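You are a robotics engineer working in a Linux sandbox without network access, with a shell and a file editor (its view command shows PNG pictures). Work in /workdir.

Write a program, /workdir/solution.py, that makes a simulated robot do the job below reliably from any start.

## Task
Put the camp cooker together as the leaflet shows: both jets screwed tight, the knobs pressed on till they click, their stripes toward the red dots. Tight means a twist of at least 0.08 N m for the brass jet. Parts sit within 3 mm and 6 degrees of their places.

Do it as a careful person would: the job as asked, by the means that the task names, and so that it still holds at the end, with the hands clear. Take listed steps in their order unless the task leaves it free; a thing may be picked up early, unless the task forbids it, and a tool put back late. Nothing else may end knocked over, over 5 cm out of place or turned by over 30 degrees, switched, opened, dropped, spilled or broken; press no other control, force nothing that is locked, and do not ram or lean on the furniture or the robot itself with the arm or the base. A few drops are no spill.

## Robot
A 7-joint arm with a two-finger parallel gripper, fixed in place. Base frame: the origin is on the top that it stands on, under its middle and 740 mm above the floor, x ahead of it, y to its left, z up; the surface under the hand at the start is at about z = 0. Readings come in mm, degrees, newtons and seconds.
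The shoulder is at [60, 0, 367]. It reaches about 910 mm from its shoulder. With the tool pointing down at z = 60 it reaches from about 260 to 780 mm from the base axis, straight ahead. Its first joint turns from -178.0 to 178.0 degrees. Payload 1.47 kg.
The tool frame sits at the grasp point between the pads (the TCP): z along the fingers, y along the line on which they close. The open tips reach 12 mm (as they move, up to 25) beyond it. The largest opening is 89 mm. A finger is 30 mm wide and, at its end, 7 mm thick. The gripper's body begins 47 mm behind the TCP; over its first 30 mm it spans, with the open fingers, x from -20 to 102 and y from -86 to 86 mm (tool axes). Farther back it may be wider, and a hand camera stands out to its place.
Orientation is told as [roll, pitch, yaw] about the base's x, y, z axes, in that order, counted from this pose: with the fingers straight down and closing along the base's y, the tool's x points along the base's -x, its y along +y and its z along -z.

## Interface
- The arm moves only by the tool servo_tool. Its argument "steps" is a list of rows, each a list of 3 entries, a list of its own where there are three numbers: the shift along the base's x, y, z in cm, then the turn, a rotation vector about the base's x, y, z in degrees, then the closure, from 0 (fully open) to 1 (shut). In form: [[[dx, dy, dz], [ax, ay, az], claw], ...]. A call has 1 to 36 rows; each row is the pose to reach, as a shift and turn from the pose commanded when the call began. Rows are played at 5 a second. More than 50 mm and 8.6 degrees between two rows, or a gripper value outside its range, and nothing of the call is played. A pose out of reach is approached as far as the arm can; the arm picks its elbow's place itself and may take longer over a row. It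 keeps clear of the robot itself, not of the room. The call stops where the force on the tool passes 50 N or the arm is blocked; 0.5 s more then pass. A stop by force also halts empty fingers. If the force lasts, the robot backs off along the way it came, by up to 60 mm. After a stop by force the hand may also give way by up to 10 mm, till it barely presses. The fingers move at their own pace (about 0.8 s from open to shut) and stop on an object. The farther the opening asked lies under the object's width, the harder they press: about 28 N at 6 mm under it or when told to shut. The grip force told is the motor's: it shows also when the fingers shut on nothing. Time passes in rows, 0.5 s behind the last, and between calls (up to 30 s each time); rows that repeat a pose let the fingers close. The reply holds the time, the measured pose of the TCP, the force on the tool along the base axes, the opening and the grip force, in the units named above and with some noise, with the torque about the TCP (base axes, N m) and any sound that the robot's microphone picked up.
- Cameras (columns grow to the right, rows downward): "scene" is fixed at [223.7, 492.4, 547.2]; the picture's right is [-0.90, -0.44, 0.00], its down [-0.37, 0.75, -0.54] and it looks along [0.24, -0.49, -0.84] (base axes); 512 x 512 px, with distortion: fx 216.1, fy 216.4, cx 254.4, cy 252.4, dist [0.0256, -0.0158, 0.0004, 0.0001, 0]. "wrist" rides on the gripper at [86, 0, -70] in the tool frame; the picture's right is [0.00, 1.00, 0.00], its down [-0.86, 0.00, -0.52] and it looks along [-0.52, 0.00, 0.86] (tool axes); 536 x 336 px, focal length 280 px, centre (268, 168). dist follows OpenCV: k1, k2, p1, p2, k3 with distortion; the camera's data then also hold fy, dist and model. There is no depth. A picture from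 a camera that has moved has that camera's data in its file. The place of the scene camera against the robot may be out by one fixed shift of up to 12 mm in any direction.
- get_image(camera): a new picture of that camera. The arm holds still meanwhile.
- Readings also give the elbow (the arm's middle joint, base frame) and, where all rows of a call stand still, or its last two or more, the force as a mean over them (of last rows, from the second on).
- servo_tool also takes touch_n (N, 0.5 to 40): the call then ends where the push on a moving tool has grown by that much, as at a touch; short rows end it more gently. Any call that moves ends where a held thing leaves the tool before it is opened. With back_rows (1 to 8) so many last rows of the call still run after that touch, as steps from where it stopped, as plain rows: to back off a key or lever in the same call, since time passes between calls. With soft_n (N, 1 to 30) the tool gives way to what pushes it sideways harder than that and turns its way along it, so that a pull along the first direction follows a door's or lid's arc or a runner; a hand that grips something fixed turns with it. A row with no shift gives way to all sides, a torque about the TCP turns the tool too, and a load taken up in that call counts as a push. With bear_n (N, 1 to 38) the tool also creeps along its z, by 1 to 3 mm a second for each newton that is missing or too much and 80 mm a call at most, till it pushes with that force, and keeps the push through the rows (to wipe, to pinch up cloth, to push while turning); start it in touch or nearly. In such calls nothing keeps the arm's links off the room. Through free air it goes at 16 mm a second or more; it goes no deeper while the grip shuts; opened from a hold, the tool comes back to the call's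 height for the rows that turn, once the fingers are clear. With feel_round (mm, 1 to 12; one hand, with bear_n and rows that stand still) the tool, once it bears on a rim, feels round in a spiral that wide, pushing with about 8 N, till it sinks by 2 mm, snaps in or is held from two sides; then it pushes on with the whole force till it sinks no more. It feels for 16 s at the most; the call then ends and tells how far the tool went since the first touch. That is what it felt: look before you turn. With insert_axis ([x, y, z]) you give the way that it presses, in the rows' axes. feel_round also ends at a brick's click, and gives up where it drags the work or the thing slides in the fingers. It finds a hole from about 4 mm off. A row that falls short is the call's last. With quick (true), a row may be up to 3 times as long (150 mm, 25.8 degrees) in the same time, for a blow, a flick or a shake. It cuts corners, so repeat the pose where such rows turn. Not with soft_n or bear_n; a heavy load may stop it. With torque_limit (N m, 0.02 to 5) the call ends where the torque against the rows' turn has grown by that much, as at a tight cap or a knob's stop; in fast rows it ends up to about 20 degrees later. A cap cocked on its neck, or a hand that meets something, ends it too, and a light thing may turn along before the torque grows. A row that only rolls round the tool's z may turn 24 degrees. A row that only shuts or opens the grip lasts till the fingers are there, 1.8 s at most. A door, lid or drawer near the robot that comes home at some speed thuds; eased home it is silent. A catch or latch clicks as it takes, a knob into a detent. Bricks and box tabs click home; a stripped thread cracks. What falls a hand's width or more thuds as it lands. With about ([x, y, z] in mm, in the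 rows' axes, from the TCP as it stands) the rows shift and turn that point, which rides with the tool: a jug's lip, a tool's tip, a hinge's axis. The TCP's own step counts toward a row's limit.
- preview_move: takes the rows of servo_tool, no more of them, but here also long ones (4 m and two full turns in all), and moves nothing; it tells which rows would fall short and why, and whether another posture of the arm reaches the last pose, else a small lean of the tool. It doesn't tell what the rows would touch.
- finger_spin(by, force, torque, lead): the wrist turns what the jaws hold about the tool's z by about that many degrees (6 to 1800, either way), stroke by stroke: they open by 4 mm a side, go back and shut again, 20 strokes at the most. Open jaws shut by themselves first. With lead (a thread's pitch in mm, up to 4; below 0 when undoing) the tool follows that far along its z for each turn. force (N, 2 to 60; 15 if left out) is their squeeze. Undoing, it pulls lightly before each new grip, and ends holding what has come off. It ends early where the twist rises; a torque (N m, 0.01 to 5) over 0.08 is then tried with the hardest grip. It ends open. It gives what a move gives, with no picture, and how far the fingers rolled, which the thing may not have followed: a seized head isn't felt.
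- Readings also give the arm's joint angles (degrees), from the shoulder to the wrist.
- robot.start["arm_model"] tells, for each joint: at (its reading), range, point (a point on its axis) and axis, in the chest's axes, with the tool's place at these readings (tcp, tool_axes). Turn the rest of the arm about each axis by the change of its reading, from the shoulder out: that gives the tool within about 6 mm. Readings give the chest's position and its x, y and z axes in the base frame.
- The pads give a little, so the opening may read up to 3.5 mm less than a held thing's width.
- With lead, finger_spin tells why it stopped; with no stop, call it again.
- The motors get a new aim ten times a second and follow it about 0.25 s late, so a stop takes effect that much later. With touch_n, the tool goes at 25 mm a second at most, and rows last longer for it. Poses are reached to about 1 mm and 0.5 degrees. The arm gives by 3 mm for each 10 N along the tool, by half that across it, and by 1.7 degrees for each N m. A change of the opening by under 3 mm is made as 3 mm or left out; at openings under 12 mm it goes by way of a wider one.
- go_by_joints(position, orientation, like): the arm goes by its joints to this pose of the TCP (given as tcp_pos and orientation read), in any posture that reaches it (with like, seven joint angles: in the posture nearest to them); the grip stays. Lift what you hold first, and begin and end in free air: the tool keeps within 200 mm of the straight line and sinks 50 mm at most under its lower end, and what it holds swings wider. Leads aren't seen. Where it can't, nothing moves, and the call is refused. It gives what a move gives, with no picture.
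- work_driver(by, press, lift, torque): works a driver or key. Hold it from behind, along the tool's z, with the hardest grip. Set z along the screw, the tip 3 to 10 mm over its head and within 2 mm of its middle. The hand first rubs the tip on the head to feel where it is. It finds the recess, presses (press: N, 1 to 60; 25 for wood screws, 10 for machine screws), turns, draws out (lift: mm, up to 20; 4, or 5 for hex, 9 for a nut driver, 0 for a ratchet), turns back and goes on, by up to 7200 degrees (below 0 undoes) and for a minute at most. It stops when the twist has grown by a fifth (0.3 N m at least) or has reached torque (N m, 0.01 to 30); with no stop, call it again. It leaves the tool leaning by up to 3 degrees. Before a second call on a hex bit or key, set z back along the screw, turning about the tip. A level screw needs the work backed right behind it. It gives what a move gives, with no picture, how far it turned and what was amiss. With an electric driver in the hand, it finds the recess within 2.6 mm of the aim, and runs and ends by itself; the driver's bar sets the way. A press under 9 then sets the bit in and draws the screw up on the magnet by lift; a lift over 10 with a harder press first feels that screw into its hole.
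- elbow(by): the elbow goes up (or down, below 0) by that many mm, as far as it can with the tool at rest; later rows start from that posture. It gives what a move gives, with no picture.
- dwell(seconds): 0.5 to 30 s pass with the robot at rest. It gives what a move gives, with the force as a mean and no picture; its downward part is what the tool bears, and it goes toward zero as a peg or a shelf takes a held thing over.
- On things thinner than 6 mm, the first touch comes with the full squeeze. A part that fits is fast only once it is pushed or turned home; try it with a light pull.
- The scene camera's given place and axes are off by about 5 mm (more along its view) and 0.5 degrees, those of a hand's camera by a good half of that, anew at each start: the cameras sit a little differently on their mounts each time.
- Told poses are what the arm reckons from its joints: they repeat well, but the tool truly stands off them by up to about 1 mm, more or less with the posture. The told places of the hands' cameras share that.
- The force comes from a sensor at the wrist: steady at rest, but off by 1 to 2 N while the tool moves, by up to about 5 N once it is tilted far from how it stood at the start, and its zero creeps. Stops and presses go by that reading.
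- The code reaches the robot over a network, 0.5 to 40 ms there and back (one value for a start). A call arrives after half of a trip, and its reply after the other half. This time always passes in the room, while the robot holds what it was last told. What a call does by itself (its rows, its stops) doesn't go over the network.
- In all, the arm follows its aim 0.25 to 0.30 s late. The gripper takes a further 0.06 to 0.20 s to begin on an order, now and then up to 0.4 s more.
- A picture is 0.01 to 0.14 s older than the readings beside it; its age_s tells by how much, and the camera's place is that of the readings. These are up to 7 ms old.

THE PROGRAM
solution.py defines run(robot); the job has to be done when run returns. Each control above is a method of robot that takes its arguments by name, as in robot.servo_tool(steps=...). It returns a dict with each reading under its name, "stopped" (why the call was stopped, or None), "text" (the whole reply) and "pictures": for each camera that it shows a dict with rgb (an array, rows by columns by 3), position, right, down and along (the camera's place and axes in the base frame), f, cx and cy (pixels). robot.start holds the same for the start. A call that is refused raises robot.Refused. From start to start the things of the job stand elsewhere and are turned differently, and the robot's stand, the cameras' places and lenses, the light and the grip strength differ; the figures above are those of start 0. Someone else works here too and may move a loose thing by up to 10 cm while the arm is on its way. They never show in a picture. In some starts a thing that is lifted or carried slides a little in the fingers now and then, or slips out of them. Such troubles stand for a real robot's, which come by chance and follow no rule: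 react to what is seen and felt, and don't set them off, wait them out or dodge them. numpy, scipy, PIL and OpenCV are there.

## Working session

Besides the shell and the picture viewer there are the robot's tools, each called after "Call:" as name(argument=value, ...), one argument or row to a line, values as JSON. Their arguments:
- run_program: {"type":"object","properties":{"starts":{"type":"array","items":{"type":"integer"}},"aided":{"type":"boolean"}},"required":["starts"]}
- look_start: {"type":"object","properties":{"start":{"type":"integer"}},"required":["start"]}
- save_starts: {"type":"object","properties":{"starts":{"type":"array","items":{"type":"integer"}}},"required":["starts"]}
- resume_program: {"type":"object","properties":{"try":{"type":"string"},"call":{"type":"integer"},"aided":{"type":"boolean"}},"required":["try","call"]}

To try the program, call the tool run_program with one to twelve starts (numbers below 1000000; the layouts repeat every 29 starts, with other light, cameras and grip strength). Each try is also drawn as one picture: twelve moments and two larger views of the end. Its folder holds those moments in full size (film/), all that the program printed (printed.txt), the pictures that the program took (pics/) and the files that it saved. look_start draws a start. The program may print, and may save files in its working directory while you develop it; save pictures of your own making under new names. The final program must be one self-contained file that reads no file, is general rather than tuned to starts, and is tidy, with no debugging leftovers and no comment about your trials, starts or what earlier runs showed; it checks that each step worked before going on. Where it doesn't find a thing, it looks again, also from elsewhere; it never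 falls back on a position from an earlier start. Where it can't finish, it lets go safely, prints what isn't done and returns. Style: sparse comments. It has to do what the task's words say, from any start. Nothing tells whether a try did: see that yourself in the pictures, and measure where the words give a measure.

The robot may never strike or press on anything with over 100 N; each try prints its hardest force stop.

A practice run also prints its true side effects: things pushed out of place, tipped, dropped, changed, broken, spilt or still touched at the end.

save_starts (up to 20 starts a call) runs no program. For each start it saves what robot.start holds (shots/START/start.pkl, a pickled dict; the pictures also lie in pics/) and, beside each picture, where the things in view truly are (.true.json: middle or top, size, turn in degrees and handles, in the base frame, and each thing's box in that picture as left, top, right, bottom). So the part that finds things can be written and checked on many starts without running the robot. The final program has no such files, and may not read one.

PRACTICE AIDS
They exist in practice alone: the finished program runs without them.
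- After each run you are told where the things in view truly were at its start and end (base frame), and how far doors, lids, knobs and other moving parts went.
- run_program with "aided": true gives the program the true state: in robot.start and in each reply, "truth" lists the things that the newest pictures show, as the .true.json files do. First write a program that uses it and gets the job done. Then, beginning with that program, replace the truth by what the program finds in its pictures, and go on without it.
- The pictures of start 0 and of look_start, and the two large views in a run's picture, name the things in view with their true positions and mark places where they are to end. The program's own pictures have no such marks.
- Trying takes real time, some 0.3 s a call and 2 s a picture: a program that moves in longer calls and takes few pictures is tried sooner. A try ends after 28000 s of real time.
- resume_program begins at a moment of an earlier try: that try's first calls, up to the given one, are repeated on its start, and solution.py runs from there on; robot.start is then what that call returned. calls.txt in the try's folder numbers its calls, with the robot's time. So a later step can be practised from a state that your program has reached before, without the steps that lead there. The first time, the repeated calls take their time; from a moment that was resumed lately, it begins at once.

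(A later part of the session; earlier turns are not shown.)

Call:
run_program(
  starts=[52,54,56,57,78,79,80,84],
  aided=true,
)

```text
start 52: the program ran to its end; ended at 1771 s after 852 calls; force stops 0; side effects: none; picture: runs/098_start52/film.png
truly, at the start (base frame, mm): cooker case middle [317.0, 93.0, 39.0], turned -89.0 degrees; drip dish middle [152.0, 572.0, 7.0], turned -15.0 degrees; large burner ring middle [383.0, -308.0, 17.0], turned 139.0 degrees; large burner cap middle [184.0, -275.0, 8.0], turned 80.0 degrees; pan support middle [116.0, 354.0, 31.0], turned 163.0 degrees; drip dish middle [502.0, -185.0, 7.0], turned 151.0 degrees; small burner ring middle [374.0, -132.0, 17.0], turned 1.0 degrees; small burner cap middle [264.0, -403.0, 8.0], turned 89.0 degrees; pan support middle [546.0, -346.0, 31.0], turned -12.0 degrees; wind shield middle [250.0, 424.0, 49.0], turned -124.0 degrees; wind shield middle [285.0, 401.0, 49.0], turned -124.0 degrees; wind shield middle [320.0, 377.0, 49.0], turned -124.0 degrees; wind shield middle [355.0, 354.0, 49.0], turned -124.0 degrees; brass jet middle [21.0, -204.0, 7.0], turned -170.0 degrees; gas knob middle [291.0, -205.0, 13.0], turned 35.0 degrees; gas knob middle [518.0, -39.0, 13.0], turned -13.0 degrees
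truly, at the end (base frame, mm): cooker case middle [316.0, 93.0, 39.0], turned -89.0 degrees; drip dish middle [329.0, 20.0, 62.0], turned -103.0 degrees; large burner ring middle [326.0, 180.0, 74.0], turned -150.0 degrees; large burner cap middle [327.0, 180.0, 93.0], turned -179.0 degrees; pan support middle [326.0, 180.0, 86.0], turned 91.0 degrees; drip dish middle [326.0, 180.0, 62.0], turned -167.0 degrees; small burner cap middle [330.0, 20.0, 93.0], turned 151.0 degrees; pan support middle [330.0, 20.0, 86.0], turned 1.0 degrees; wind shield middle [321.0, 259.0, 98.0], turned -179.0 degrees; wind shield middle [328.0, -60.0, 98.0], turned -179.0 degrees; wind shield middle [414.0, 26.0, 98.0], turned -89.0 degrees; wind shield middle [410.0, 178.0, 98.0], turned -89.0 degrees; gas knob middle [233.0, 178.0, 70.0], turned -89.0 degrees; gas knob middle [236.0, 18.0, 70.0], turned -89.0 degrees; cooker leaflet middle [553.0, 225.0, 133.0], turned -89.0 degrees
Trying again: the brass jet is not where it was
Trying again: the brass jet is not where it was
Trying again: the brass jet is not where it was
Trying again: the brass jet was not gripped
Trying again: stopped in row 5: the held thing left the tool; the commanded pose is now the measured one
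tilts [2, 0, 3, 2]
VERDICT all right
[50 #14 67s] SURVEY 16 of 16 [319.4  99.4   0. ] -88.6 [ 1.1 -1.  -6.8  0.1  0.1 -0.1  0.1  0.1 -0.3] [454. 22
[56 #15 97s] TROUBLE the brass jet is not where it was
[89 #25 132s] SURVEY 16 of 16 [319.4  99.4   0. ] -88.6 [ 1.1 -1.  -6.8  0.1  0.1 -0.1  0.1  0.1 -0.3] [456. 2
[89 #25 132s] BRASS JET [833.9 -92.1] cost 20 lean -24 detour r778 b-6 t-3 r389 b-84 t0
[92 #26 169s] NO PLAN TROUBLE brass jet [ 911.6 -176.     0. ]
[119 #34 233s] SEEK brass jet 0.67 [ 803.9 -304.6    7.5] tilt 45 [(array([  21., -204.,    7.]), 0)]
[119 #34 233s] TROUBLE the brass jet is not where it was
[152 #44 267s] SURVEY 16 of 16 [319.4  99.4   0. ] -88.6 [ 1.1 -1.  -6.8  0.1  0.1 -0.1  0.1  0.1 -0.3] [456. 
[152 #44 267s] BRASS JET [ -38.2 -724.9] cost 13 lean -12 detour r733 b-97 t-2 r392 b-96 t0
[154 #45 303s] BRASS JET [  83.2 -743.9] cost 14 lean -15 detour r747 b-88 t-1 r392 b-96 t0
END 1770.6 todo []

start 54: the program ran to its end; ended at 1079 s after 525 calls; force stops 0; side effects: none; picture: runs/098_start54/film.png
truly, at the start (base frame, mm): cooker case middle [297.0, 61.0, 39.0], turned -84.0 degrees; drip dish middle [200.0, 557.0, 7.0], turned -117.0 degrees; large burner ring middle [375.0, -387.0, 17.0], turned 83.0 degrees; large burner cap middle [74.0, -204.0, 8.0], turned -159.0 degrees; pan support middle [195.0, 373.0, 31.0], turned -34.0 degrees; drip dish middle [552.0, -217.0, 7.0], turned -13.0 degrees; small burner ring middle [367.0, -176.0, 17.0], turned -118.0 degrees; small burner cap middle [209.0, -290.0, 8.0], turned 19.0 degrees; pan support middle [547.0, -354.0, 31.0], turned 171.0 degrees; wind shield middle [383.0, 417.0, 49.0], turned -65.0 degrees; wind shield middle [421.0, 436.0,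 49.0], turned -65.0 degrees; wind shield middle [459.0, 454.0, 49.0], turned -65.0 degrees; wind shield middle [497.0, 472.0, 49.0], turned -65.0 degrees; brass jet middle [460.0, -41.0, 7.0], turned 132.0 degrees; gas knob middle [220.0, -174.0, 13.0], turned 7.0 degrees; brass jet middle [428.0, -169.0, 7.0], turned 152.0 degrees
truly, at the end (base frame, mm): cooker case middle [297.0, 61.0, 39.0], turned -84.0 degrees; drip dish middle [316.0, -11.0, 62.0], turned 169.0 degrees; large burner ring middle [300.0, 148.0, 74.0], turned 169.0 degrees; large burner cap middle [300.0, 148.0, 93.0], turned -33.0 degrees; pan support middle [300.0, 149.0, 86.0], turned -84.0 degrees; drip dish middle [299.0, 148.0, 62.0], turned 33.0 degrees; small burner ring middle [316.0, -10.0, 74.0], turned -92.0 degrees; small burner cap middle [316.0, -11.0, 93.0], turned 76.0 degrees; pan support middle [316.0, -10.0, 86.0], turned -174.0 degrees; wind shield middle [287.0, 228.0, 98.0], turned -174.0 degrees; wind shield middle [382.0, 154.0, 98.0], turned -84.0 degrees; wind shield middle [398.0, 1.0, 98.0], turned 96.0 degrees; wind shield middle [320.0, -91.0, 98.0], turned -174.0 degrees; gas knob middle [222.0, -20.0, 70.0], turned -84.0 degrees; gas knob middle [206.0, 139.0, 70.0], turned -84.0 degrees; cooker leaflet middle [628.0, 119.0, 133.0], turned -87.0 degrees
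Trying again: stopped in row 9: the held thing left the tool; the commanded pose is now the measured one
tilts [0, 0, 1, 0]
VERDICT 10 gas knob [159.8  -0.3   0. ] tilt 0 yaw 0
[55 #14 70s] SURVEY 16 of 16 [298.9  67.7   0. ] -84.0 [ 1.4  1.6 -1.  -0.   0.3  0.  -0.1 -0.1 -0.2] [532. 11
[239 #42 576s] TROUBLE stopped in row 9: the held thing left the tool; the commanded pose is now the measured 
[258 #46 605s] SEEK small burner cap 2.00 [ 265.8 -248.5    7.3] tilt 2 [(array([ 266., -248.,    8.]), 0)]
[342 #61 741s] GAS KNOB [ 218.7 -175.2] cost 14 lean 0 detour r236 b-47 t-12 r389 b-40 t-60
END 1078.8 todo []

start 56: the program ran to its end; ended at 1088 s after 538 calls; force stops 0; side effects: none; picture: runs/098_start56/film.png
truly, at the start (base frame, mm): cooker case middle [350.0, 156.0, 39.0], turned -97.0 degrees; drip dish middle [104.0, 613.0, 7.0], turned 5.0 degrees; large burner ring middle [376.0, -326.0, 17.0], turned -159.0 degrees; large burner cap middle [124.0, -206.0, 8.0], turned -99.0 degrees; pan support middle [143.0, 287.0, 31.0], turned 179.0 degrees; drip dish middle [433.0, -133.0, 7.0], turned -91.0 degrees; small burner ring middle [316.0, -205.0, 17.0], turned -87.0 degrees; small burner cap middle [195.0, -92.0, 8.0], turned -117.0 degrees; pan support middle [544.0, -278.0, 31.0], turned -28.0 degrees; wind shield middle [295.0, 467.0, 49.0], turned -101.0 degrees; wind shield middle [336.0, 459.0, 49.0], turned -101.0 degrees; wind shield middle [377.0, 451.0, 49.0], turned -101.0 degrees; wind shield middle [419.0, 444.0, 49.0], turned -101.0 degrees; gas knob middle [578.0, -131.0, 13.0], turned -40.0 degrees; brass jet middle [303.0, -264.0, 7.0], turned 68.0 degrees; gas knob middle [304.0, -97.0, 13.0], turned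 80.0 degrees
truly, at the end (base frame, mm): cooker case middle [350.0, 156.0, 39.0], turned -97.0 degrees; drip dish middle [372.0, 241.0, 62.0], turned -73.0 degrees; large burner ring middle [372.0, 241.0, 74.0], turned -76.0 degrees; large burner cap middle [372.0, 241.0, 93.0], turned 4.0 degrees; pan support middle [352.0, 82.0, 86.0], turned 83.0 degrees; drip dish middle [353.0, 82.0, 62.0], turned -58.0 degrees; small burner ring middle [352.0, 82.0, 74.0], turned -34.0 degrees; small burner cap middle [352.0, 82.0, 93.0], turned -74.0 degrees; pan support middle [373.0, 242.0, 86.0], turned -7.0 degrees; wind shield middle [453.0, 226.0, 98.0], turned -97.0 degrees; wind shield middle [434.0, 76.0, 98.0], turned -97.0 degrees; wind shield middle [339.0, 3.0, 98.0], turned 173.0 degrees; wind shield middle [378.0, 322.0, 98.0], turned 173.0 degrees; gas knob middle [259.0, 94.0, 70.0], turned -97.0 degrees; gas knob middle [279.0, 253.0, 70.0], turned -97.0 degrees; cooker leaflet middle [645.0, 154.0, 133.0], turned -89.0 degrees
tilts [0, 0, 0, 1]
VERDICT all right
[52 #14 72s] SURVEY 16 of 16 [354.  162.7   0. ] -97.0 [ 0.4  1.5  3.4  0.3  0.1 -0.2  0.1 -0.1 -0.3] [550. 15
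END 1087.5 todo []

start 57: the program ran to its end; ended at 1058 s after 525 calls; force stops 0; side effects: none; picture: runs/098_start57/film.png
truly, at the start (base frame, mm): cooker case middle [291.0, 99.0, 39.0], turned -91.0 degrees; drip dish middle [133.0, 493.0, 7.0], turned 88.0 degrees; large burner ring middle [175.0, -157.0, 17.0], turned -145.0 degrees; large burner cap middle [248.0, -371.0, 8.0], turned 151.0 degrees; pan support middle [77.0, 326.0, 31.0], turned -112.0 degrees; drip dish middle [397.0, -178.0, 7.0], turned -158.0 degrees; small burner ring middle [356.0, -386.0, 17.0], turned -162.0 degrees; small burner cap middle [72.0, -181.0, 8.0], turned -174.0 degrees; pan support middle [462.0, -316.0, 31.0], turned 27.0 degrees; wind shield middle [359.0, 472.0, 49.0], turned -128.0 degrees; wind shield middle [392.0, 446.0, 49.0], turned -128.0 degrees; wind shield middle [425.0, 420.0, 49.0], turned -128.0 degrees; wind shield middle [458.0, 394.0, 49.0], turned -128.0 degrees; gas knob middle [146.0, -280.0, 13.0], turned 123.0 degrees; gas knob middle [85.0, -276.0, 13.0], turned 122.0 degrees; cooker leaflet middle [578.0, 106.0, 133.0], turned -92.0 degrees
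truly, at the end (base frame, mm): cooker case middle [290.0, 99.0, 39.0], turned -91.0 degrees; drip dish middle [303.0, 185.0, 62.0], turned 18.0 degrees; large burner ring middle [304.0, 185.0, 74.0], turned -56.0 degrees; large burner cap middle [304.0, 186.0, 93.0], turned -112.0 degrees; pan support middle [303.0, 186.0, 86.0], turned 180.0 degrees; drip dish middle [302.0, 25.0, 62.0], turned -129.0 degrees; small burner cap middle [302.0, 26.0, 93.0], turned -74.0 degrees; pan support middle [302.0, 26.0, 86.0], turned 89.0 degrees; wind shield middle [300.0, 265.0, 98.0], turned 180.0 degrees; wind shield middle [384.0, 181.0, 98.0], turned -91.0 degrees; wind shield middle [384.0, 29.0, 98.0], turned -91.0 degrees; wind shield middle [296.0, -54.0, 98.0], turned 180.0 degrees; gas knob middle [208.0, 27.0, 70.0], turned -91.0 degrees; gas knob middle [209.0, 186.0, 70.0], turned -90.0 degrees; cooker leaflet middle [578.0, 106.0, 133.0], turned -92.0 degrees
tilts [0, 2, 0, 0]
VERDICT all right
[55 #14 71s] SURVEY 16 of 16 [294.3 105.4   0. ] -90.7 [ 1.   1.5 -2.9 -0.  -0.3 -0.3  0.   0.1 -0.1] [482. 10
END 1058.2 todo []

start 78: the program ran to its end; ended at 1015 s after 512 calls; force stops 0; side effects: none; picture: runs/098_start78/film.png
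truly, at the start (base frame, mm): cooker case middle [308.0, 155.0, 39.0], turned -86.0 degrees; drip dish middle [101.0, 658.0, 7.0], turned 102.0 degrees; large burner ring middle [304.0, -303.0, 17.0], turned 5.0 degrees; large burner cap middle [100.0, -232.0, 8.0], turned 135.0 degrees; pan support middle [85.0, 319.0, 31.0], turned 106.0 degrees; drip dish middle [416.0, -128.0, 7.0], turned -88.0 degrees; small burner ring middle [317.0, -85.0, 17.0], turned 17.0 degrees; small burner cap middle [239.0, -110.0, 8.0], turned -94.0 degrees; pan support middle [535.0, -245.0, 31.0], turned 84.0 degrees; wind shield middle [287.0, 444.0, 49.0], turned -73.0 degrees; wind shield middle [327.0, 456.0, 49.0], turned -73.0 degrees; wind shield middle [367.0, 468.0, 49.0], turned -73.0 degrees; wind shield middle [407.0, 481.0, 49.0], turned -73.0 degrees; brass jet middle [311.0, -214.0, 7.0], turned -23.0 degrees; gas knob middle [473.0, 57.0, 13.0], turned -70.0 degrees; brass jet middle [407.0, -56.0, 7.0], turned 16.0 degrees
truly, at the end (base frame, mm): cooker case middle [308.0, 155.0, 39.0], turned -86.0 degrees; drip dish middle [314.0, 242.0, 62.0], turned 37.0 degrees; large burner ring middle [314.0, 243.0, 74.0], turned 99.0 degrees; large burner cap middle [314.0, 243.0, 93.0], turned -101.0 degrees; pan support middle [326.0, 83.0, 86.0], turned 4.0 degrees; drip dish middle [326.0, 83.0, 62.0], turned -54.0 degrees; small burner cap middle [325.0, 83.0, 93.0], turned -50.0 degrees; pan support middle [315.0, 243.0, 86.0], turned 94.0 degrees; wind shield middle [305.0, 320.0, 98.0], turned -176.0 degrees; wind shield middle [407.0, 93.0, 98.0], turned -86.0 degrees; wind shield middle [327.0, 1.0, 98.0], turned -176.0 degrees; wind shield middle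 [396.0, 245.0, 98.0], turned -86.0 degrees; gas knob middle [220.0, 236.0, 70.0], turned -86.0 degrees; gas knob middle [231.0, 76.0, 70.0], turned -86.0 degrees; cooker leaflet middle [634.0, 112.0, 133.0], turned -84.0 degrees
tilts [2, 0, 2, 0]
VERDICT 11 gas knob [-160.    -0.3    0. ] tilt 0 yaw -0
[51 #14 66s] SURVEY 16 of 16 [311.  162.2   0. ] -86.1 [-0.8  0.1 -4.7 -0.  -0.1  0.  -0.   0.   0.2] [540. 10
END 1014.8 todo []

start 79: the program ran to its end; ended at 1098 s after 550 calls; force stops 0; side effects: none; picture: runs/098_start79/film.png
truly, at the start (base frame, mm): cooker case middle [277.0, 11.0, 39.0], turned -82.0 degrees; drip dish middle [155.0, 438.0, 7.0], turned -163.0 degrees; large burner ring middle [511.0, -293.0, 17.0], turned -131.0 degrees; large burner cap middle [108.0, -525.0, 8.0], turned -120.0 degrees; pan support middle [180.0, 285.0, 31.0], turned 6.0 degrees; drip dish middle [405.0, -268.0, 7.0], turned -91.0 degrees; small burner ring middle [235.0, -317.0, 17.0], turned -100.0 degrees; small burner cap middle [143.0, -256.0, 8.0], turned -67.0 degrees; pan support middle [316.0, -451.0, 31.0], turned -115.0 degrees; wind shield middle [292.0, 324.0, 49.0], turned -91.0 degrees; wind shield middle [334.0, 324.0, 49.0], turned -91.0 degrees; wind shield middle [376.0, 323.0, 49.0], turned -91.0 degrees; wind shield middle [418.0, 323.0, 49.0], turned -91.0 degrees; brass jet middle [329.0, -231.0, 7.0], turned -40.0 degrees; gas knob middle [106.0, -393.0, 13.0], turned -99.0 degrees; brass jet middle [167.0, -313.0, 7.0], turned -105.0 degrees
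truly, at the end (base frame, mm): cooker case middle [277.0, 11.0, 39.0], turned -82.0 degrees; drip dish middle [277.0, 99.0, 62.0], turned 144.0 degrees; large burner ring middle [277.0, 98.0, 74.0], turned -93.0 degrees; large burner cap middle [277.0, 98.0, 93.0], turned -12.0 degrees; pan support middle [277.0, 98.0, 86.0], turned -82.0 degrees; drip dish middle [299.0, -60.0, 62.0], turned -73.0 degrees; small burner ring middle [299.0, -60.0, 74.0], turned -51.0 degrees; small burner cap middle [299.0, -60.0, 93.0], turned -9.0 degrees; pan support middle [299.0, -61.0, 86.0], turned -82.0 degrees; wind shield middle [358.0, 105.0, 98.0], turned -82.0 degrees; wind shield middle [380.0, -44.0, 98.0], turned 98.0 degrees; wind shield middle [307.0, -140.0, 98.0], turned -172.0 degrees; wind shield middle [262.0, 175.0, 98.0], turned -172.0 degrees; gas knob middle [184.0, 86.0, 70.0], turned -82.0 degrees; gas knob middle [206.0, -73.0, 70.0], turned -82.0 degrees; cooker leaflet middle [568.0, 11.0, 133.0], turned -92.0 degrees
Trying again: the brass jet was not gripped
tilts [0, 0, 0, 2]
VERDICT 11 gas knob [-160.5    0.2    0. ] tilt 0 yaw 0
[57 #14 69s] SURVEY 16 of 16 [279.2  17.8   0. ] -82.1 [ 2.5 -3.3  2.4 -0.2 -0.3 -0.1 -0.   0.  -0. ] [468.  1
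[68 #15 104s] TROUBLE the brass jet was not gripped
[104 #23 160s] SEEK brass jet 1.93 [ 239.  -200.1    6.7] tilt 1 [(array([ 239., -200.,    7.]), 0)]
END 1097.8 todo []

start 80: the program ran to its end; ended at 1083 s after 530 calls; force stops 0; side effects: none; picture: runs/098_start80/film.png
truly, at the start (base frame, mm): cooker case middle [303.0, 101.0, 39.0], turned -91.0 degrees; drip dish middle [34.0, 481.0, 7.0], turned 95.0 degrees; large burner ring middle [211.0, -236.0, 17.0], turned 104.0 degrees; large burner cap middle [61.0, -356.0, 8.0], turned -17.0 degrees; pan support middle [104.0, 295.0, 31.0], turned -66.0 degrees; drip dish middle [352.0, -154.0, 7.0], turned -105.0 degrees; small burner ring middle [324.0, -262.0, 17.0], turned 158.0 degrees; small burner cap middle [239.0, -153.0, 8.0], turned -156.0 degrees; pan support middle [518.0, -384.0, 31.0], turned 107.0 degrees; wind shield middle [309.0, 459.0, 49.0], turned -99.0 degrees; wind shield middle [350.0, 452.0, 49.0], turned -99.0 degrees; wind shield middle [391.0, 445.0, 49.0], turned -99.0 degrees; wind shield middle [433.0, 439.0, 49.0], turned -99.0 degrees; gas knob middle [453.0, -147.0, 13.0], turned -143.0 degrees; brass jet middle [303.0, -337.0, 7.0], turned 6.0 degrees
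truly, at the end (base frame, mm): cooker case middle [302.0, 102.0, 39.0], turned -91.0 degrees; drip dish middle [316.0, 189.0, 62.0], turned 14.0 degrees; large burner ring middle [315.0, 189.0, 74.0], turned -157.0 degrees; large burner cap middle [315.0, 188.0, 93.0], turned 112.0 degrees; pan support middle [313.0, 28.0, 86.0], turned 179.0 degrees; drip dish middle [312.0, 28.0, 62.0], turned -67.0 degrees; small burner ring middle [312.0, 29.0, 74.0], turned -152.0 degrees; small burner cap middle [312.0, 28.0, 93.0], turned -107.0 degrees; pan support middle [316.0, 189.0, 86.0], turned 179.0 degrees; wind shield middle [394.0, 31.0, 98.0], turned -91.0 degrees; wind shield middle [307.0, -51.0, 98.0], turned 179.0 degrees; wind shield middle [397.0, 183.0, 98.0], turned -91.0 degrees; wind shield middle [313.0, 271.0, 98.0], turned 179.0 degrees; gas knob middle [221.0, 190.0, 70.0], turned -91.0 degrees; gas knob middle [219.0, 30.0, 70.0], turned -91.0 degrees; cooker leaflet middle [612.0, 94.0, 133.0], turned -93.0 degrees
tilts [0, 0, 0, 3]
VERDICT 12 wind shield [-2.6  0.2  0.3] tilt 3 yaw 0
[52 #14 71s] SURVEY 16 of 16 [305.8 108.1   0. ] -90.8 [ 2.1 -1.6  0.4  0.3  0.2 -0.3 -0.  -0.2 -0.1] [512. 10
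[342 #55 733s] GAS KNOB [  73.4 -216.2] cost 15 lean 3 detour r216 b-86 t-54 r389 b-40 t30
END 1083.2 todo []

start 84: the program ran to its end; ended at 1213 s after 575 calls; force stops 0; side effects: none; picture: runs/098_start84/film.png
truly, at the start (base frame, mm): cooker case middle [305.0, 35.0, 39.0], turned -92.0 degrees; drip dish middle [79.0, 433.0, 7.0], turned 100.0 degrees; large burner ring middle [599.0, -296.0, 17.0], turned -106.0 degrees; large burner cap middle [173.0, -252.0, 8.0], turned -113.0 degrees; pan support middle [116.0, 288.0, 31.0], turned 173.0 degrees; drip dish middle [459.0, -207.0, 7.0], turned -91.0 degrees; small burner ring middle [286.0, -322.0, 17.0], turned 61.0 degrees; small burner cap middle [200.0, -339.0, 8.0], turned -11.0 degrees; pan support middle [442.0, -398.0, 31.0], turned 2.0 degrees; wind shield middle [387.0, 388.0, 49.0], turned -107.0 degrees; wind shield middle [427.0, 375.0, 49.0], turned -107.0 degrees; wind shield middle [468.0, 363.0, 49.0], turned -107.0 degrees; wind shield middle [508.0, 350.0, 49.0], turned -107.0 degrees; brass jet middle [260.0, -184.0, 7.0], turned -126.0 degrees; gas knob middle [205.0, -423.0, 13.0], turned -52.0 degrees; brass jet middle [436.0, -304.0, 7.0], turned -56.0 degrees
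truly, at the end (base frame, mm): cooker case middle [305.0, 35.0, 39.0], turned -92.0 degrees; drip dish middle [319.0, 121.0, 62.0], turned 28.0 degrees; large burner ring middle [319.0, 121.0, 74.0], turned -49.0 degrees; large burner cap middle [319.0, 121.0, 93.0], turned -15.0 degrees; pan support middle [320.0, 122.0, 86.0], turned 88.0 degrees; drip dish middle [315.0, -39.0, 62.0], turned -73.0 degrees; small burner ring middle [315.0, -39.0, 74.0], turned 99.0 degrees; small burner cap middle [315.0, -39.0, 93.0], turned 48.0 degrees; pan support middle [315.0, -39.0, 86.0], turned 88.0 degrees; wind shield middle [317.0, 201.0, 98.0], turned 178.0 degrees; wind shield middle [402.0, 114.0, 98.0], turned -92.0 degrees; wind shield middle [398.0, -37.0, 98.0], turned 88.0 degrees; wind shield middle [308.0, -117.0, 98.0], turned 178.0 degrees; gas knob middle [220.0, -36.0, 70.0], turned -92.0 degrees; gas knob middle [225.0, 124.0, 70.0], turned -92.0 degrees; cooker leaflet middle [633.0, 7.0, 133.0], turned -94.0 degrees
Trying again: stopped in row 20: the held thing left the tool; the commanded pose is now the measured one
tilts [0, 0, 2, 2]
VERDICT 10 gas knob [159.8  -0.8   0. ] tilt 0 yaw -0
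[52 #14 68s] SURVEY 15 of 16 [308.1  41.6   0. ] -91.9 [ 2.7 -1.4 -0.6  0.2  0.   0.2 -0.   0.1 -0. ] [536.  1
[360 #69 773s] SEEK gas knob 1.97 [ 205.  -422.6   12.6] tilt 0 [(array([ 205., -423.,   13.]), 0)]
[372 #71 824s] TROUBLE stopped in row 20: the held thing left the tool; the commanded pose is now the measured
[406 #79 894s] SEEK gas knob 2.06 [ 269.4 -212.6   12.8] tilt 0 [(array([ 270., -213.,   13.]), 0)]
END 1212.9 todo []
```

```bash
cd /workdir; head -90 runs/098_start52/log.txt | cut -c1-190; cat src/f_find.py
```

```text
[50 #14 67s] SURVEY 16 of 16 [319.4  99.4   0. ] -88.6 [ 1.1 -1.  -6.8  0.1  0.1 -0.1  0.1  0.1 -0.3] [454. 224.   0.]
[50 #14 67s] BRASS JET [  83.2 -606.4] cost 2 lean 0  r606 b-87 t-2 r321 b33 t-2
[56 #15 97s] TROUBLE the brass jet is not where it was
[89 #25 132s] SURVEY 16 of 16 [319.4  99.4   0. ] -88.6 [ 1.1 -1.  -6.8  0.1  0.1 -0.1  0.1  0.1 -0.3] [456. 224.   0.]
[89 #25 132s] BRASS JET [833.9 -92.1] cost 20 lean -24 detour r778 b-6 t-3 r389 b-84 t0
[92 #26 169s]     again [ 77.7 -83.9  -0. ] -0.0
[92 #26 169s] NO PLAN TROUBLE brass jet [ 911.6 -176.     0. ]
[119 #34 233s] SEEK brass jet 0.67 [ 803.9 -304.6    7.5] tilt 45 [(array([  21., -204.,    7.]), 0)]
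[119 #34 233s] TROUBLE the brass jet is not where it was
[152 #44 267s] SURVEY 16 of 16 [319.4  99.4   0. ] -88.6 [ 1.1 -1.  -6.8  0.1  0.1 -0.1  0.1  0.1 -0.3] [456. 224.   0.]
[152 #44 267s] BRASS JET [ -38.2 -724.9] cost 13 lean -12 detour r733 b-97 t-2 r392 b-96 t0
[154 #45 303s]     again [121.4 -19.    0. ] -0.0
[154 #45 303s] BRASS JET [  83.2 -743.9] cost 14 lean -15 detour r747 b-88 t-1 r392 b-96 t0
[156 #46 315s]     again [-50.6  -1.1  -0. ] 0.0
[156 #46 315s] BRASS JET [  32.6 -745. ] cost 14 lean -15 detour r748 b-92 t2 r392 b-96 t0
[158 #47 332s]     again [-31.9   1.8   0. ] -0.0
[158 #47 332s] BRASS JET [   0.7 -743.2] cost 14 lean -15 detour r748 b-94 t4 r392 b-96 t0
[160 #48 344s] TROUBLE the brass jet is not where it was
[193 #58 377s] SURVEY 16 of 16 [319.4  99.4   0. ] -88.6 [ 1.1 -1.  -6.8  0.1  0.1 -0.1  0.1  0.1 -0.3] [456. 224.   0.]
[193 #58 377s] BRASS JET [ 260.8 -115. ] cost 2 lean 0  r231 b-29 t-60 r321 b33 t-2
[198 #59 410s]     again [ 0.3  0.3 -0. ] -0.0
[203 #60 415s]     grip [-0.1  0.4  0. ] [ 0.  0. -0.] 0.15
[204 #60 416s]     width 15.5
[211 #61 432s]     check_load [-0.  -0.1  0.5] [ 0.  0. -0.] 1.00
[211 #61 432s]     check_load [ 0.   0.1 -4.5] [-0. -0.  0.] 0.90
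[211 #61 432s]     check_load [ 0.  -0.1 -0.7] [ 0. -0. -0.] 0.14
[211 #61 432s]     check_case [0.4 0.  0.4] [ 0.  0. -0.] 0.94
[213 #61 441s]     felt [ 0.2 -0.   4.2]
[216 #61 492s] spin [327.6, 180.4, 99.0] None 720.0 6 [-0.02, -0.01, -0.02] 24.5
[219 #61 550s] spin [326.9, 180.0, 97.8] the twist at the wrist rose to the torque asked for 692.0 7 [-0.02, 0.0, -0.01] 24.5
[232 #61 563s] BRASS JET [ 832.5 -185.8] cost 24 lean -30 detour r791 b-13 t3 r387 b-96 t0
[235 #62 576s]     again [-0.2  0.3  0. ] -0.0
[239 #62 582s] TROUBLE the brass jet was not gripped
[266 #70 635s] SEEK brass jet 0.60 [ 802.5 -306.7    6.1] tilt 90 [(array([  21., -204.,    7.]), 0)]
[322 #84 734s] SEEK brass jet 2.00 [  20.9 -203.7    6.1] tilt 3 [(array([  21., -204.,    7.]), 0)]
[322 #84 734s] BRASS JET [  20.9 -203.7] cost 10 lean 6 detour r206 b-100 t0 r388 b-96 t0
[329 #85 749s]     again [-0.2 -0.4 -0. ] 0.0
[334 #86 754s]     grip [ 0.3 -0.3 -0. ] [-0. -0.  0.] 0.45
[335 #86 756s]     width 15.5
[337 #86 763s]     touch [-0.  -0.4  4. ] [0.5 0.4 0.7] w 15.5
[339 #86 766s] BRASS JET [  19.3 -388.3] cost 2 lean 0  r390 b-95 t0 r271 b4 t-2
[341 #87 768s]     again [-0.1 -0.4 -0. ] 0.0
[346 #88 773s]     grip [0.1 0.1 0. ] [-0. -0. -0.] 0.40
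[347 #88 774s]     width 15.5
[353 #89 786s]     check_load [-0.   0.5  0.9] [-0.  0. -0.] 0.90
[353 #89 786s]     check_load [ 0.   0.5 -4.1] [-0. -0. -0.] 0.90
[353 #89 786s]     check_load [ 0.   0.  -1.3] [-0. -0. -0.] 0.07
[353 #89 786s]     check_case [-0.5 -0.3  0.3] [ 0. -0. -0.] 0.93
[355 #89 794s]     felt [-0.3 -0.5  4.5]
[358 #89 845s] spin [329.8, 19.9, 100.3] None 720.0 6 [-0.09, 0.07, -0.02] 24.5
[361 #89 903s] spin [330.1, 20.1, 99.1] the twist at the wrist rose to the torque asked for 692.0 7 [-0.07, 0.09, -0.02] 24.5
[373 #89 915s] DRIP DISH [ 501.2 -184.2] cost 3 lean 0  r474 b-27 t-2 r307 b26 t-15
[375 #90 920s]     again [ 0.  -0.6 -0. ] 0.0
[380 #91 926s]     grip [ 0.2  1.6 -0. ] [ 0. -0. -0.] 0.88
[381 #91 926s]     width 5.3
[384 #92 934s]     check_load [-0.   1.1  0.4] [-0.  0. -0.] 0.81
[384 #92 934s]     check_load [-0.   1.1 -4.5] [-0.  0. -0.] 0.79
[384 #92 934s]     check_load [-0.   0.6  4.3] [-0. -0.  0.] 0.25
[384 #92 934s]     check_case [-0.1  0.3  0.4] [-0.  -0.   0.1] 0.78
[386 #92 941s]     touch [-0.  -0.4  6.3] [0.4 0.7 0.6] w 5.3
[390 #93 944s]     looks_seated [-0.2  0.4 -0. ] [ 0. -0. -0.] 0.72
[390 #93 944s] DRIP DISH [152.4 570.6] cost 3 lean 0  r579 b76 t3 r264 b-4 t-3
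[395 #94 952s]     again [-0.   1.4 -0. ] -0.0
[400 #95 957s]     grip [-0.6  1.3  0. ] [-0.  0.  0.] 0.78
[401 #95 958s]     width 5.3
[407 #96 971s]     check_load [-0.   1.5  0.5] [-0.  0. -0.] 0.58
[407 #96 971s]     check_load [-0.   1.5 -4.5] [-0.  0. -0.] 0.58
[407 #96 971s]     check_load [0.  0.9 2.8] [0. 0. 0.] 0.21
[407 #96 971s]     check_case [-0.4 -0.   0.2] [ 0. -0.  0.] 0.86
[409 #96 978s]     touch [ 0.4 -0.9  6.1] [0.7 0.5 0.6] w 5.3
[413 #97 982s]     looks_seated [-0.5  0.5  0. ] [-0. -0.  0.] 0.77
[413 #97 982s] LARGE BURNER RING [ 383.2 -307.1] cost 0 lean 0  r445 b-43 t3 r321 b34 t-2
[418 #98 989s]     again [ 0.1 -0.8 -0. ] -0.0
[423 #99 995s]     grip [ 0.5 -0.2 -0. ] [-0.  0.  0.] 0.69
[424 #99 996s]     width 52.7
[430 #100 1008s]     check_load [-0.   0.3  0.6] [-0.  0.  0.] 0.59
[430 #100 1008s]     check_load [-0.   0.2 -4.4] [-0.  0.  0.] 0.58
[430 #100 1008s]     check_load [-0.   0.2  1. ] [0. 0. 0.] 0.18
[430 #100 1008s]     check_case [0.7 0.4 0.6] [ 0. -0.  0.] 0.75
[432 #100 1014s]     touch [0.1 0.6 6.2] [0.3 0.7 0.3] w 52.7
[436 #101 1018s]     looks_seated [ 0.1 -0.4 -0. ] [0. 0. 0.] 0.83
[436 #101 1018s] SMALL BURNER RING [ 374.  -132.4] cost 0 lean 0  r340 b-22 t-37 r271 b4 t-2
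[439 #102 1024s]     again [-0.2 -0.1  0. ] 0.0
[444 #103 1031s]     grip [-0.1 -0.1  0. ] [-0.  0. -0.] 0.75
[445 #103 1032s]     width 44.0
[446 #103 1033s] STOP servo_tool stopped in row 5: the held thing left the tool; the commanded pose is now the measured one [373.1, -132.8, 109.5] [0.4, 0.7, 0.1] [-12.3, 5.1, -10.1, 155.9, 
[446 #103 1033s] TROUBLE stopped in row 5: the held thing left the tool; the commanded pose is now the measured one
[478 #111 1086s] SEEK small burner ring 1.78 [ 314.2 -165.4   17. ] tilt 180 [(array([ 314., -165.,   17.]), 180)]
[478 #111 1086s] REGRIP cost 37 [ 314.4 -166.9   29. ] tw -52 35 -> -50.0 0
[485 #111 1107s]   rest (array([ 404.7, -289.3,   26.6]), 0)


# ---------------------------------------------------------------- finding things

def tints(logs):
    red, green, blue = np.moveaxis(logs.astype(np.float32), -1, 0)
    yellow = (red + green) / 2 - blue
    return {'dark': -green, 'yellow': yellow, 'pale': -yellow,
            'green': (np.exp(green) - np.exp(red)) / np.exp(np.nanpercentile(green, 70))}


class TopView:
    """Pictures laid together on level planes, as if seen from straight above."""
    CELL, RIM = 2.0, 115

    def __init__(self, views, frame, low, high):
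        self.views, self.frame, self.planes = views, frame, {}
        self.cells = np.stack(np.meshgrid(*(np.arange(a, b, self.CELL) for a, b in zip(low, high)), indexing='ij'), -1)
        self.points = frame.place(np.insert(self.cells, 2, 0, axis=-1))

    def tints(self, z):
        if z not in self.planes:
            points, total, weights = self.points + z * UP, 0.0, 1e-12
            for view in self.views:
                pixels, rays = view.project(points), points - view.camera.p
                weight = view.sample(view.free, pixels) * 1e5 * rays[..., 2] ** 8 / (rays ** 2).sum(-1) ** 5
                total, weights = total + np.log(view.sample(view.rgb, pixels) + 8) * weight[..., None], weights + weight
            self.planes[z] = tints(np.where(weights[..., None] > 1e-6, total / weights[..., None], np.nan))
        return self.planes[z]

    def peaks(self, sketch, count, allowed=None):
        """The places that are most like the sketch, as (score, frame)."""
        tint = np.pad(self.tints(sketch.height)[sketch.tint] / sketch.contrast, self.RIM, constant_values=np.nan)
        rows, columns = self.points.shape[:2]
        best, yaws = np.full((rows, columns), -1, np.float32), np.zeros((rows, columns))
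        for yaw in sketch.yaws:
            score = np.zeros_like(best)
            for (i, j, _), (k, m, _) in np.round(np.array(sketch.pairs) @ turn('z', yaw).T / self.CELL).astype(int) + self.RIM:
                score += cv2.patchNaNs(np.clip(tint[i:i + rows, j:j + columns] - tint[k:k + rows, m:m + columns], -1, 1), 0)
            score = cv2.GaussianBlur(score / len(sketch.pairs), (0, 0), 0.7)
            yaws[score > best] = yaw
            best = np.maximum(best, score)
        if allowed is not None:
            best[~allowed] = -1
        found = []
        while len(found) < count and best.max() > 0.3:
            i, j = np.unravel_index(best.argmax(), best.shape)
            found.append((float(best[i, j]), self.frame * upright(*self.cells[i, j], 0, yaws[i, j])))
            best[max(i - 12, 0):i + 13, max(j - 12, 0):j + 13] = -1
        return found


def best_views(views, point, count=3):
    rays = np.array([point - view.camera.p for view in views])
    merit = [view.sees(point[None])[0] * ray[2] ** 4 / (ray @ ray) ** 3 for view, ray in zip(views, rays)]
    return [views[i] for i in np.argsort(merit)[::-1][:count] if merit[i] > 0.3 * max(merit)]


def measure(kind, frame, views, reaches=(4, 3, 2, 1.5)):
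    """Fits a part that stands about at the frame; a knob is tried in all directions."""
    spread = (5, 5, 0, 0, 0, 8 if kind.symmetry else 0)
    turns = range(0, 360, 20) if kind is KNOB else [0]
    fits = [fit(kind.shape, frame * upright(0, 0, 0, yaw), views, spread, reaches) for yaw in turns]
    return max(fits, key=lambda f: f[1] + (stripe_light(f[0], views) if kind is KNOB else 0))


def stripe_light(frame, views):
    """About 1 where the knob's white stripe shows, and 0 where it doesn't."""
    points = frame.place([[(x, 0, 25) for x in (4, 7.5, 11)], [(x, 0, 25) for x in (-4, -7.5, -11)]])
    lit, plain = np.mean([np.log(view.sample(view.rgb, view.project(points)).min(-1) + 20) for view in views], axis=0)
    return float(np.clip(lit - plain.mean(), 0, 1.2).mean())


def face_tint(place, view):
    """How much greener the face of a shield at the place is than the cooker behind it."""
    behind = -45 * np.sign(place.local(view.camera.p)[1])
    points = place.place([[(x, y, z) for x in range(-50, 51, 4)] for y, z in ((0, 44), (behind, 30))])
    red, green, _ = np.moveaxis(np.log(view.sample(view.rgb, view.project(points)) + 20), -1, 0)
    face, cooker = (np.median(tint[seen]) if seen.any() else 0 for tint, seen in zip(green - red, view.sees(points)))
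    return face - cooker


def bead_offset(place, view):
    """How far a shield's bead stands to the side of its place, or None where no bead shows."""
    asides = np.arange(-14, 14.1, 0.5)
    points = place.place([[(x, y, 82) for x in range(-64, 65, 4)] for y in asides])
    green = view.sample(tints(np.log(view.rgb + 8))['green'], view.project(points))
    merit = np.clip(np.minimum(green[7:-11], green[11:-7]) - np.maximum(green[:-18], green[18:]), -0.05, 0.1).mean(1)
    return asides[9 + merit.argmax()] if merit.max() > 0.035 else None


def bead_shift(frame, view):
    """How far along its length a held shield is from the frame, by where the green of its bead ends."""
    end, shifts = np.sign(frame.local(view.camera.p)[0]), np.arange(-14, 14, 0.1)
    points = frame.place([[(end * (70 + shift), y, 79.8) for shift in shifts] for y in (-2, 2)])
    red, green, _ = np.log(view.sample(view.rgb, view.project(points)) + 20).mean(0).T
    return end * shifts[np.cumsum(np.sign(green - red - (green - red)[-30:].mean() - 0.12)).argmax()]


Part = namedtuple('Part', 'kind frame')


def overlap(a, b):
    along, across, _ = np.abs(a.frame.local(b.frame.p))
    return np.hypot(max(along - 70 * (a.kind is b.kind is SHIELD), 0), across) < max(min(a.kind.half), min(b.kind.half), 20)


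def find_parts(top, wanted, allowed, ruled_out):
    """Up to the wanted number of each kind, from the surest down."""
    candidates = []
    for kind in {kind.name: kind for kind in wanted}.values():
        for score, frame in top.peaks(kind.sketch, wanted.count(kind) + 4, allowed):
            views = best_views(top.views, frame.p + kind.height * UP)
            if not views or any(other.kind is kind and overlap(other, Part(kind, frame)) for other in ruled_out):
                continue
            frame, share = measure(kind, raised(frame, RACK_FLOOR * (kind is SHIELD)), views)
            if score > 0.45 and share > 0.4:
                candidates.append((score ** 2 * share, Part(kind, frame)))
    parts, wanted = [], list(wanted)
    for _, part in sorted(candidates, key=lambda c: -c[0]):
        if part.kind in wanted and not any(overlap(other, part) for other in parts):
            wanted.remove(part.kind)
            parts.append(part)
    return parts
```

```bash
cd /workdir && cat dev.py | head -70; cat show2.py; python3 show2.py 3 1 098_start52 1,2,3,9,10,15,26,59,62
```

```text
import json,glob,os,cv2,numpy as np,sys
np.set_printoptions(precision=2,suppress=True,linewidth=170)
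def picture(f):
    j=json.load(open(f[:-4]+'.json')); j={k:(np.array(v) if isinstance(v,list) else v) for k,v in j.items()}
    j['rgb']=cv2.imread(f)[:,:,::-1].copy(); return j
def dataset(run):
    fs=sorted(glob.glob(f'runs/{run}/pics/*wrist.png'))[1:]; log=json.load(open(f'runs/{run}/log.json'))
    T={}
    for l in log:
        for t in l['truth']: T[(t['name'],tuple(t['centre']))]=t
    return [picture(f) for f in fs],log,list(T.values())
def load():
    g={'__name__':'sol'}
    src=''.join(open(f).read() for f in sorted(glob.glob('/workdir/src/[a-z]_*.py'))); open('/tmp/sol_dev.py','w').write(src); exec(compile(src,'/tmp/sol_dev.py','exec'),g); return g
def view_of(S,p,opening=89):
    from scipy.spatial.transform import Rotation as Rot
    cam=S['Frame'](p['position'],Rot.from_matrix(np.c_[p['right'],p['down'],p['along']]).as_matrix())
    a=np.array([-.5167,0,.8562]); inl=S['Frame'](np.array([86.4,-.75,-70.3]),np.c_[[0,1,0],np.cross(a,[0,1,0]),a])
    return S['View'](p,cam*inl.inverse(),opening)
def overlay(S,v,items,k=4,box=None,size=None,gamma=.7):
    im=(255*(np.clip(v.rgb[:,:,::-1],0,255)/255)**gamma).astype(np.uint8); im[v.free==0]=im[v.free==0]*.7+[60,0,0]
    U=[v.project(S['moved'](sh(fr.local(v.camera.p)),fr)[:,:3]) for sh,fr in items]
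    if box is None:
        A=np.vstack(U); lo=np.clip(A.min(0)-8,0,[500,300]); hi=np.clip(A.max(0)+8,lo+20,[536,336]); box=(int(lo[0]),int(lo[1]),int(hi[0]),int(hi[1]))
    x0,y0,x1,y1=box
    if size: k=size/max(x1-x0,y1-y0)
    im=cv2.resize(im[y0:y1,x0:x1],None,fx=k,fy=k,interpolation=cv2.INTER_CUBIC)
    for u in np.vstack(U) if U else []:
        if np.abs(u).max()<2000: cv2.circle(im,(int(((u[0]-x0+.5)*k-.5)*8),int(((u[1]-y0+.5)*k-.5)*8)),9,(0,0,255),-1,cv2.LINE_AA,3)
    return im
def sheet(ims,cols,out='/workdir/v/a.png'):
    h=max(i.shape[0] for i in ims); w=max(i.shape[1] for i in ims); M=np.zeros(((len(ims)+cols-1)//cols*h,cols*w,3),np.uint8)
    for k,i in enumerate(ims): M[k//cols*h:k//cols*h+i.shape[0],k%cols*w:k%cols*w+i.shape[1]]=i
    cv2.imwrite(out,M)
def shot_truth(s):
    T={}
    for f in glob.glob(f'/workdir/shots/{s}/pics/*.true.json'):
        j=json.load(open(f)); j=[v for v in j.values() if isinstance(v,list) and v and isinstance(v[0],dict)][0]
        for t in j: T[t['name'],tuple(t['centre'])]=t
    return list(T.values())
import dev,cv2,sys,numpy as np
cols,k,r=int(sys.argv[1]),float(sys.argv[2]),sys.argv[3]; ims=[]
for c in sys.argv[4].split(','):
    im=cv2.imread(f'runs/{r}/pics/{int(c):03d}_wrist.png'); im=(255*(im/255)**.8).astype(np.uint8); im=cv2.resize(im,None,fx=k,fy=k,interpolation=cv2.INTER_AREA if k<1 else cv2.INTER_CUBIC); cv2.putText(im,c,(4,14),0,.5,(0,0,255),1); ims.append(im)
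dev.sheet(ims,cols)[ WARN:0@0.017] global loadsave.cpp:275 findDecoder imread_('runs/098_start52/pics/001_wrist.png'): can't open/read file: check file path/integrity
Traceback (most recent call last):
  File "/workdir/show2.py", line 4, in <module>
    im=cv2.imread(f'runs/{r}/pics/{int(c):03d}_wrist.png'); im=(255*(im/255)**.8).astype(np.uint8); im=cv2.resize(im,None,fx=k,fy=k,interpolation=cv2.INTER_AREA if k<1 else cv2.INTER_CUBIC); cv2.putText(im,c,(4,14),0,.5,(0,0,255),1); ims.append(im)
                                                                     ~~^~~~
TypeError: unsupported operand type(s) for /: 'NoneType' and 'int'
```

View /workdir/v/a.png

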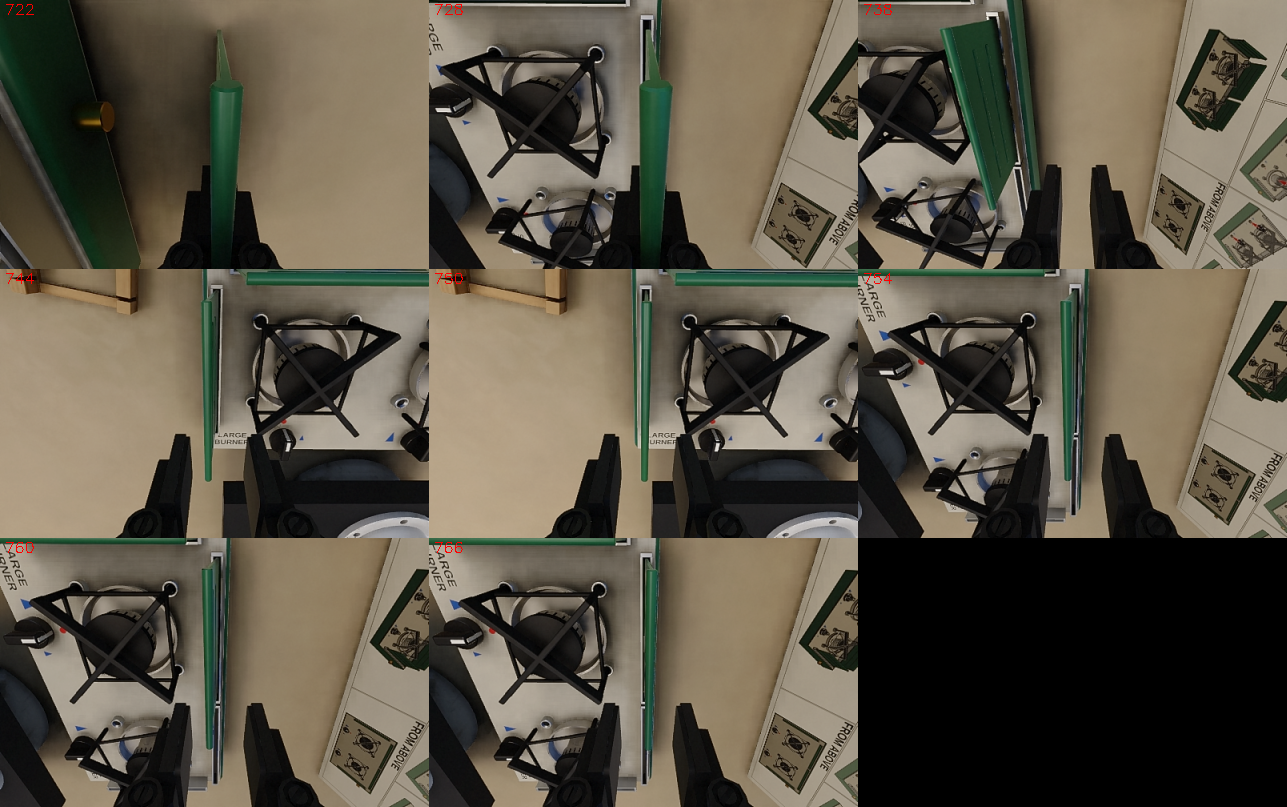

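```bash
cd /workdir && ls runs/098_start52/pics | grep png | head -70 | tr '\n' ' '; cat show.py
```

```text
000_scene.png 000_wrist.png 006_wrist.png 009_wrist.png 013_wrist.png 016_wrist.png 020_wrist.png 023_wrist.png 027_wrist.png 030_wrist.png 034_wrist.png 037_wrist.png 042_wrist.png 048_wrist.png 053_wrist.png 059_wrist.png 067_wrist.png 074_wrist.png 078_wrist.png 081_wrist.png 084_wrist.png 088_wrist.png 091_wrist.png 094_wrist.png 098_wrist.png 101_wrist.png 105_wrist.png 109_wrist.png 115_wrist.png 118_wrist.png 120_wrist.png 125_wrist.png 129_wrist.png 134_wrist.png 136_wrist.png 141_wrist.png 147_wrist.png 151_wrist.png 154_wrist.png 157_wrist.png 160_wrist.png 163_wrist.png 167_wrist.png 170_wrist.png 173_wrist.png 176_wrist.png 179_wrist.png 181_wrist.png 184_wrist.png 186_wrist.png 193_wrist.png 196_wrist.png 199_wrist.png 202_wrist.png 205_wrist.png 208_wrist.png 212_wrist.png 215_wrist.png 218_wrist.png 221_wrist.png 227_wrist.png 232_wrist.png 241_wrist.png 267_wrist.png 279_wrist.png 283_wrist.png 285_wrist.png 290_wrist.png 292_wrist.png 294_wrist.png # show.py cols scale RUN:call[,call..] ...  -> v/a.png (the picture taken at or just before each call)
import dev,glob,cv2,sys,os,numpy as np
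ims=[]; cols,k=int(sys.argv[1]),float(sys.argv[2])
for a in sys.argv[3:]:
    r,cs=a.split(':'); fs=sorted(glob.glob(f'runs/{r}/pics/*wrist.png'),key=lambda f:int(os.path.basename(f).split('_')[0]))
    for c in cs.split(','):
        f=fs[int(c)] if c[0]=='-' else fs[int(c[1:])] if c[0]=='#' else None
        im=cv2.imread(f); im=(255*(im/255)**.75).astype(np.uint8); im=cv2.resize(im,None,fx=k,fy=k,interpolation=cv2.INTER_CUBIC); cv2.putText(im,r+' '+os.path.basename(f)[:4],(4,14),0,.45,(0,0,255),1); ims.append(im)
dev.sheet(ims,cols)
```

```bash
cd /workdir && python3 show.py 3 1 098_start52:#1,#2,#3,#9,#10,#15,#26,#59,#62
```

```text
(no output)
```

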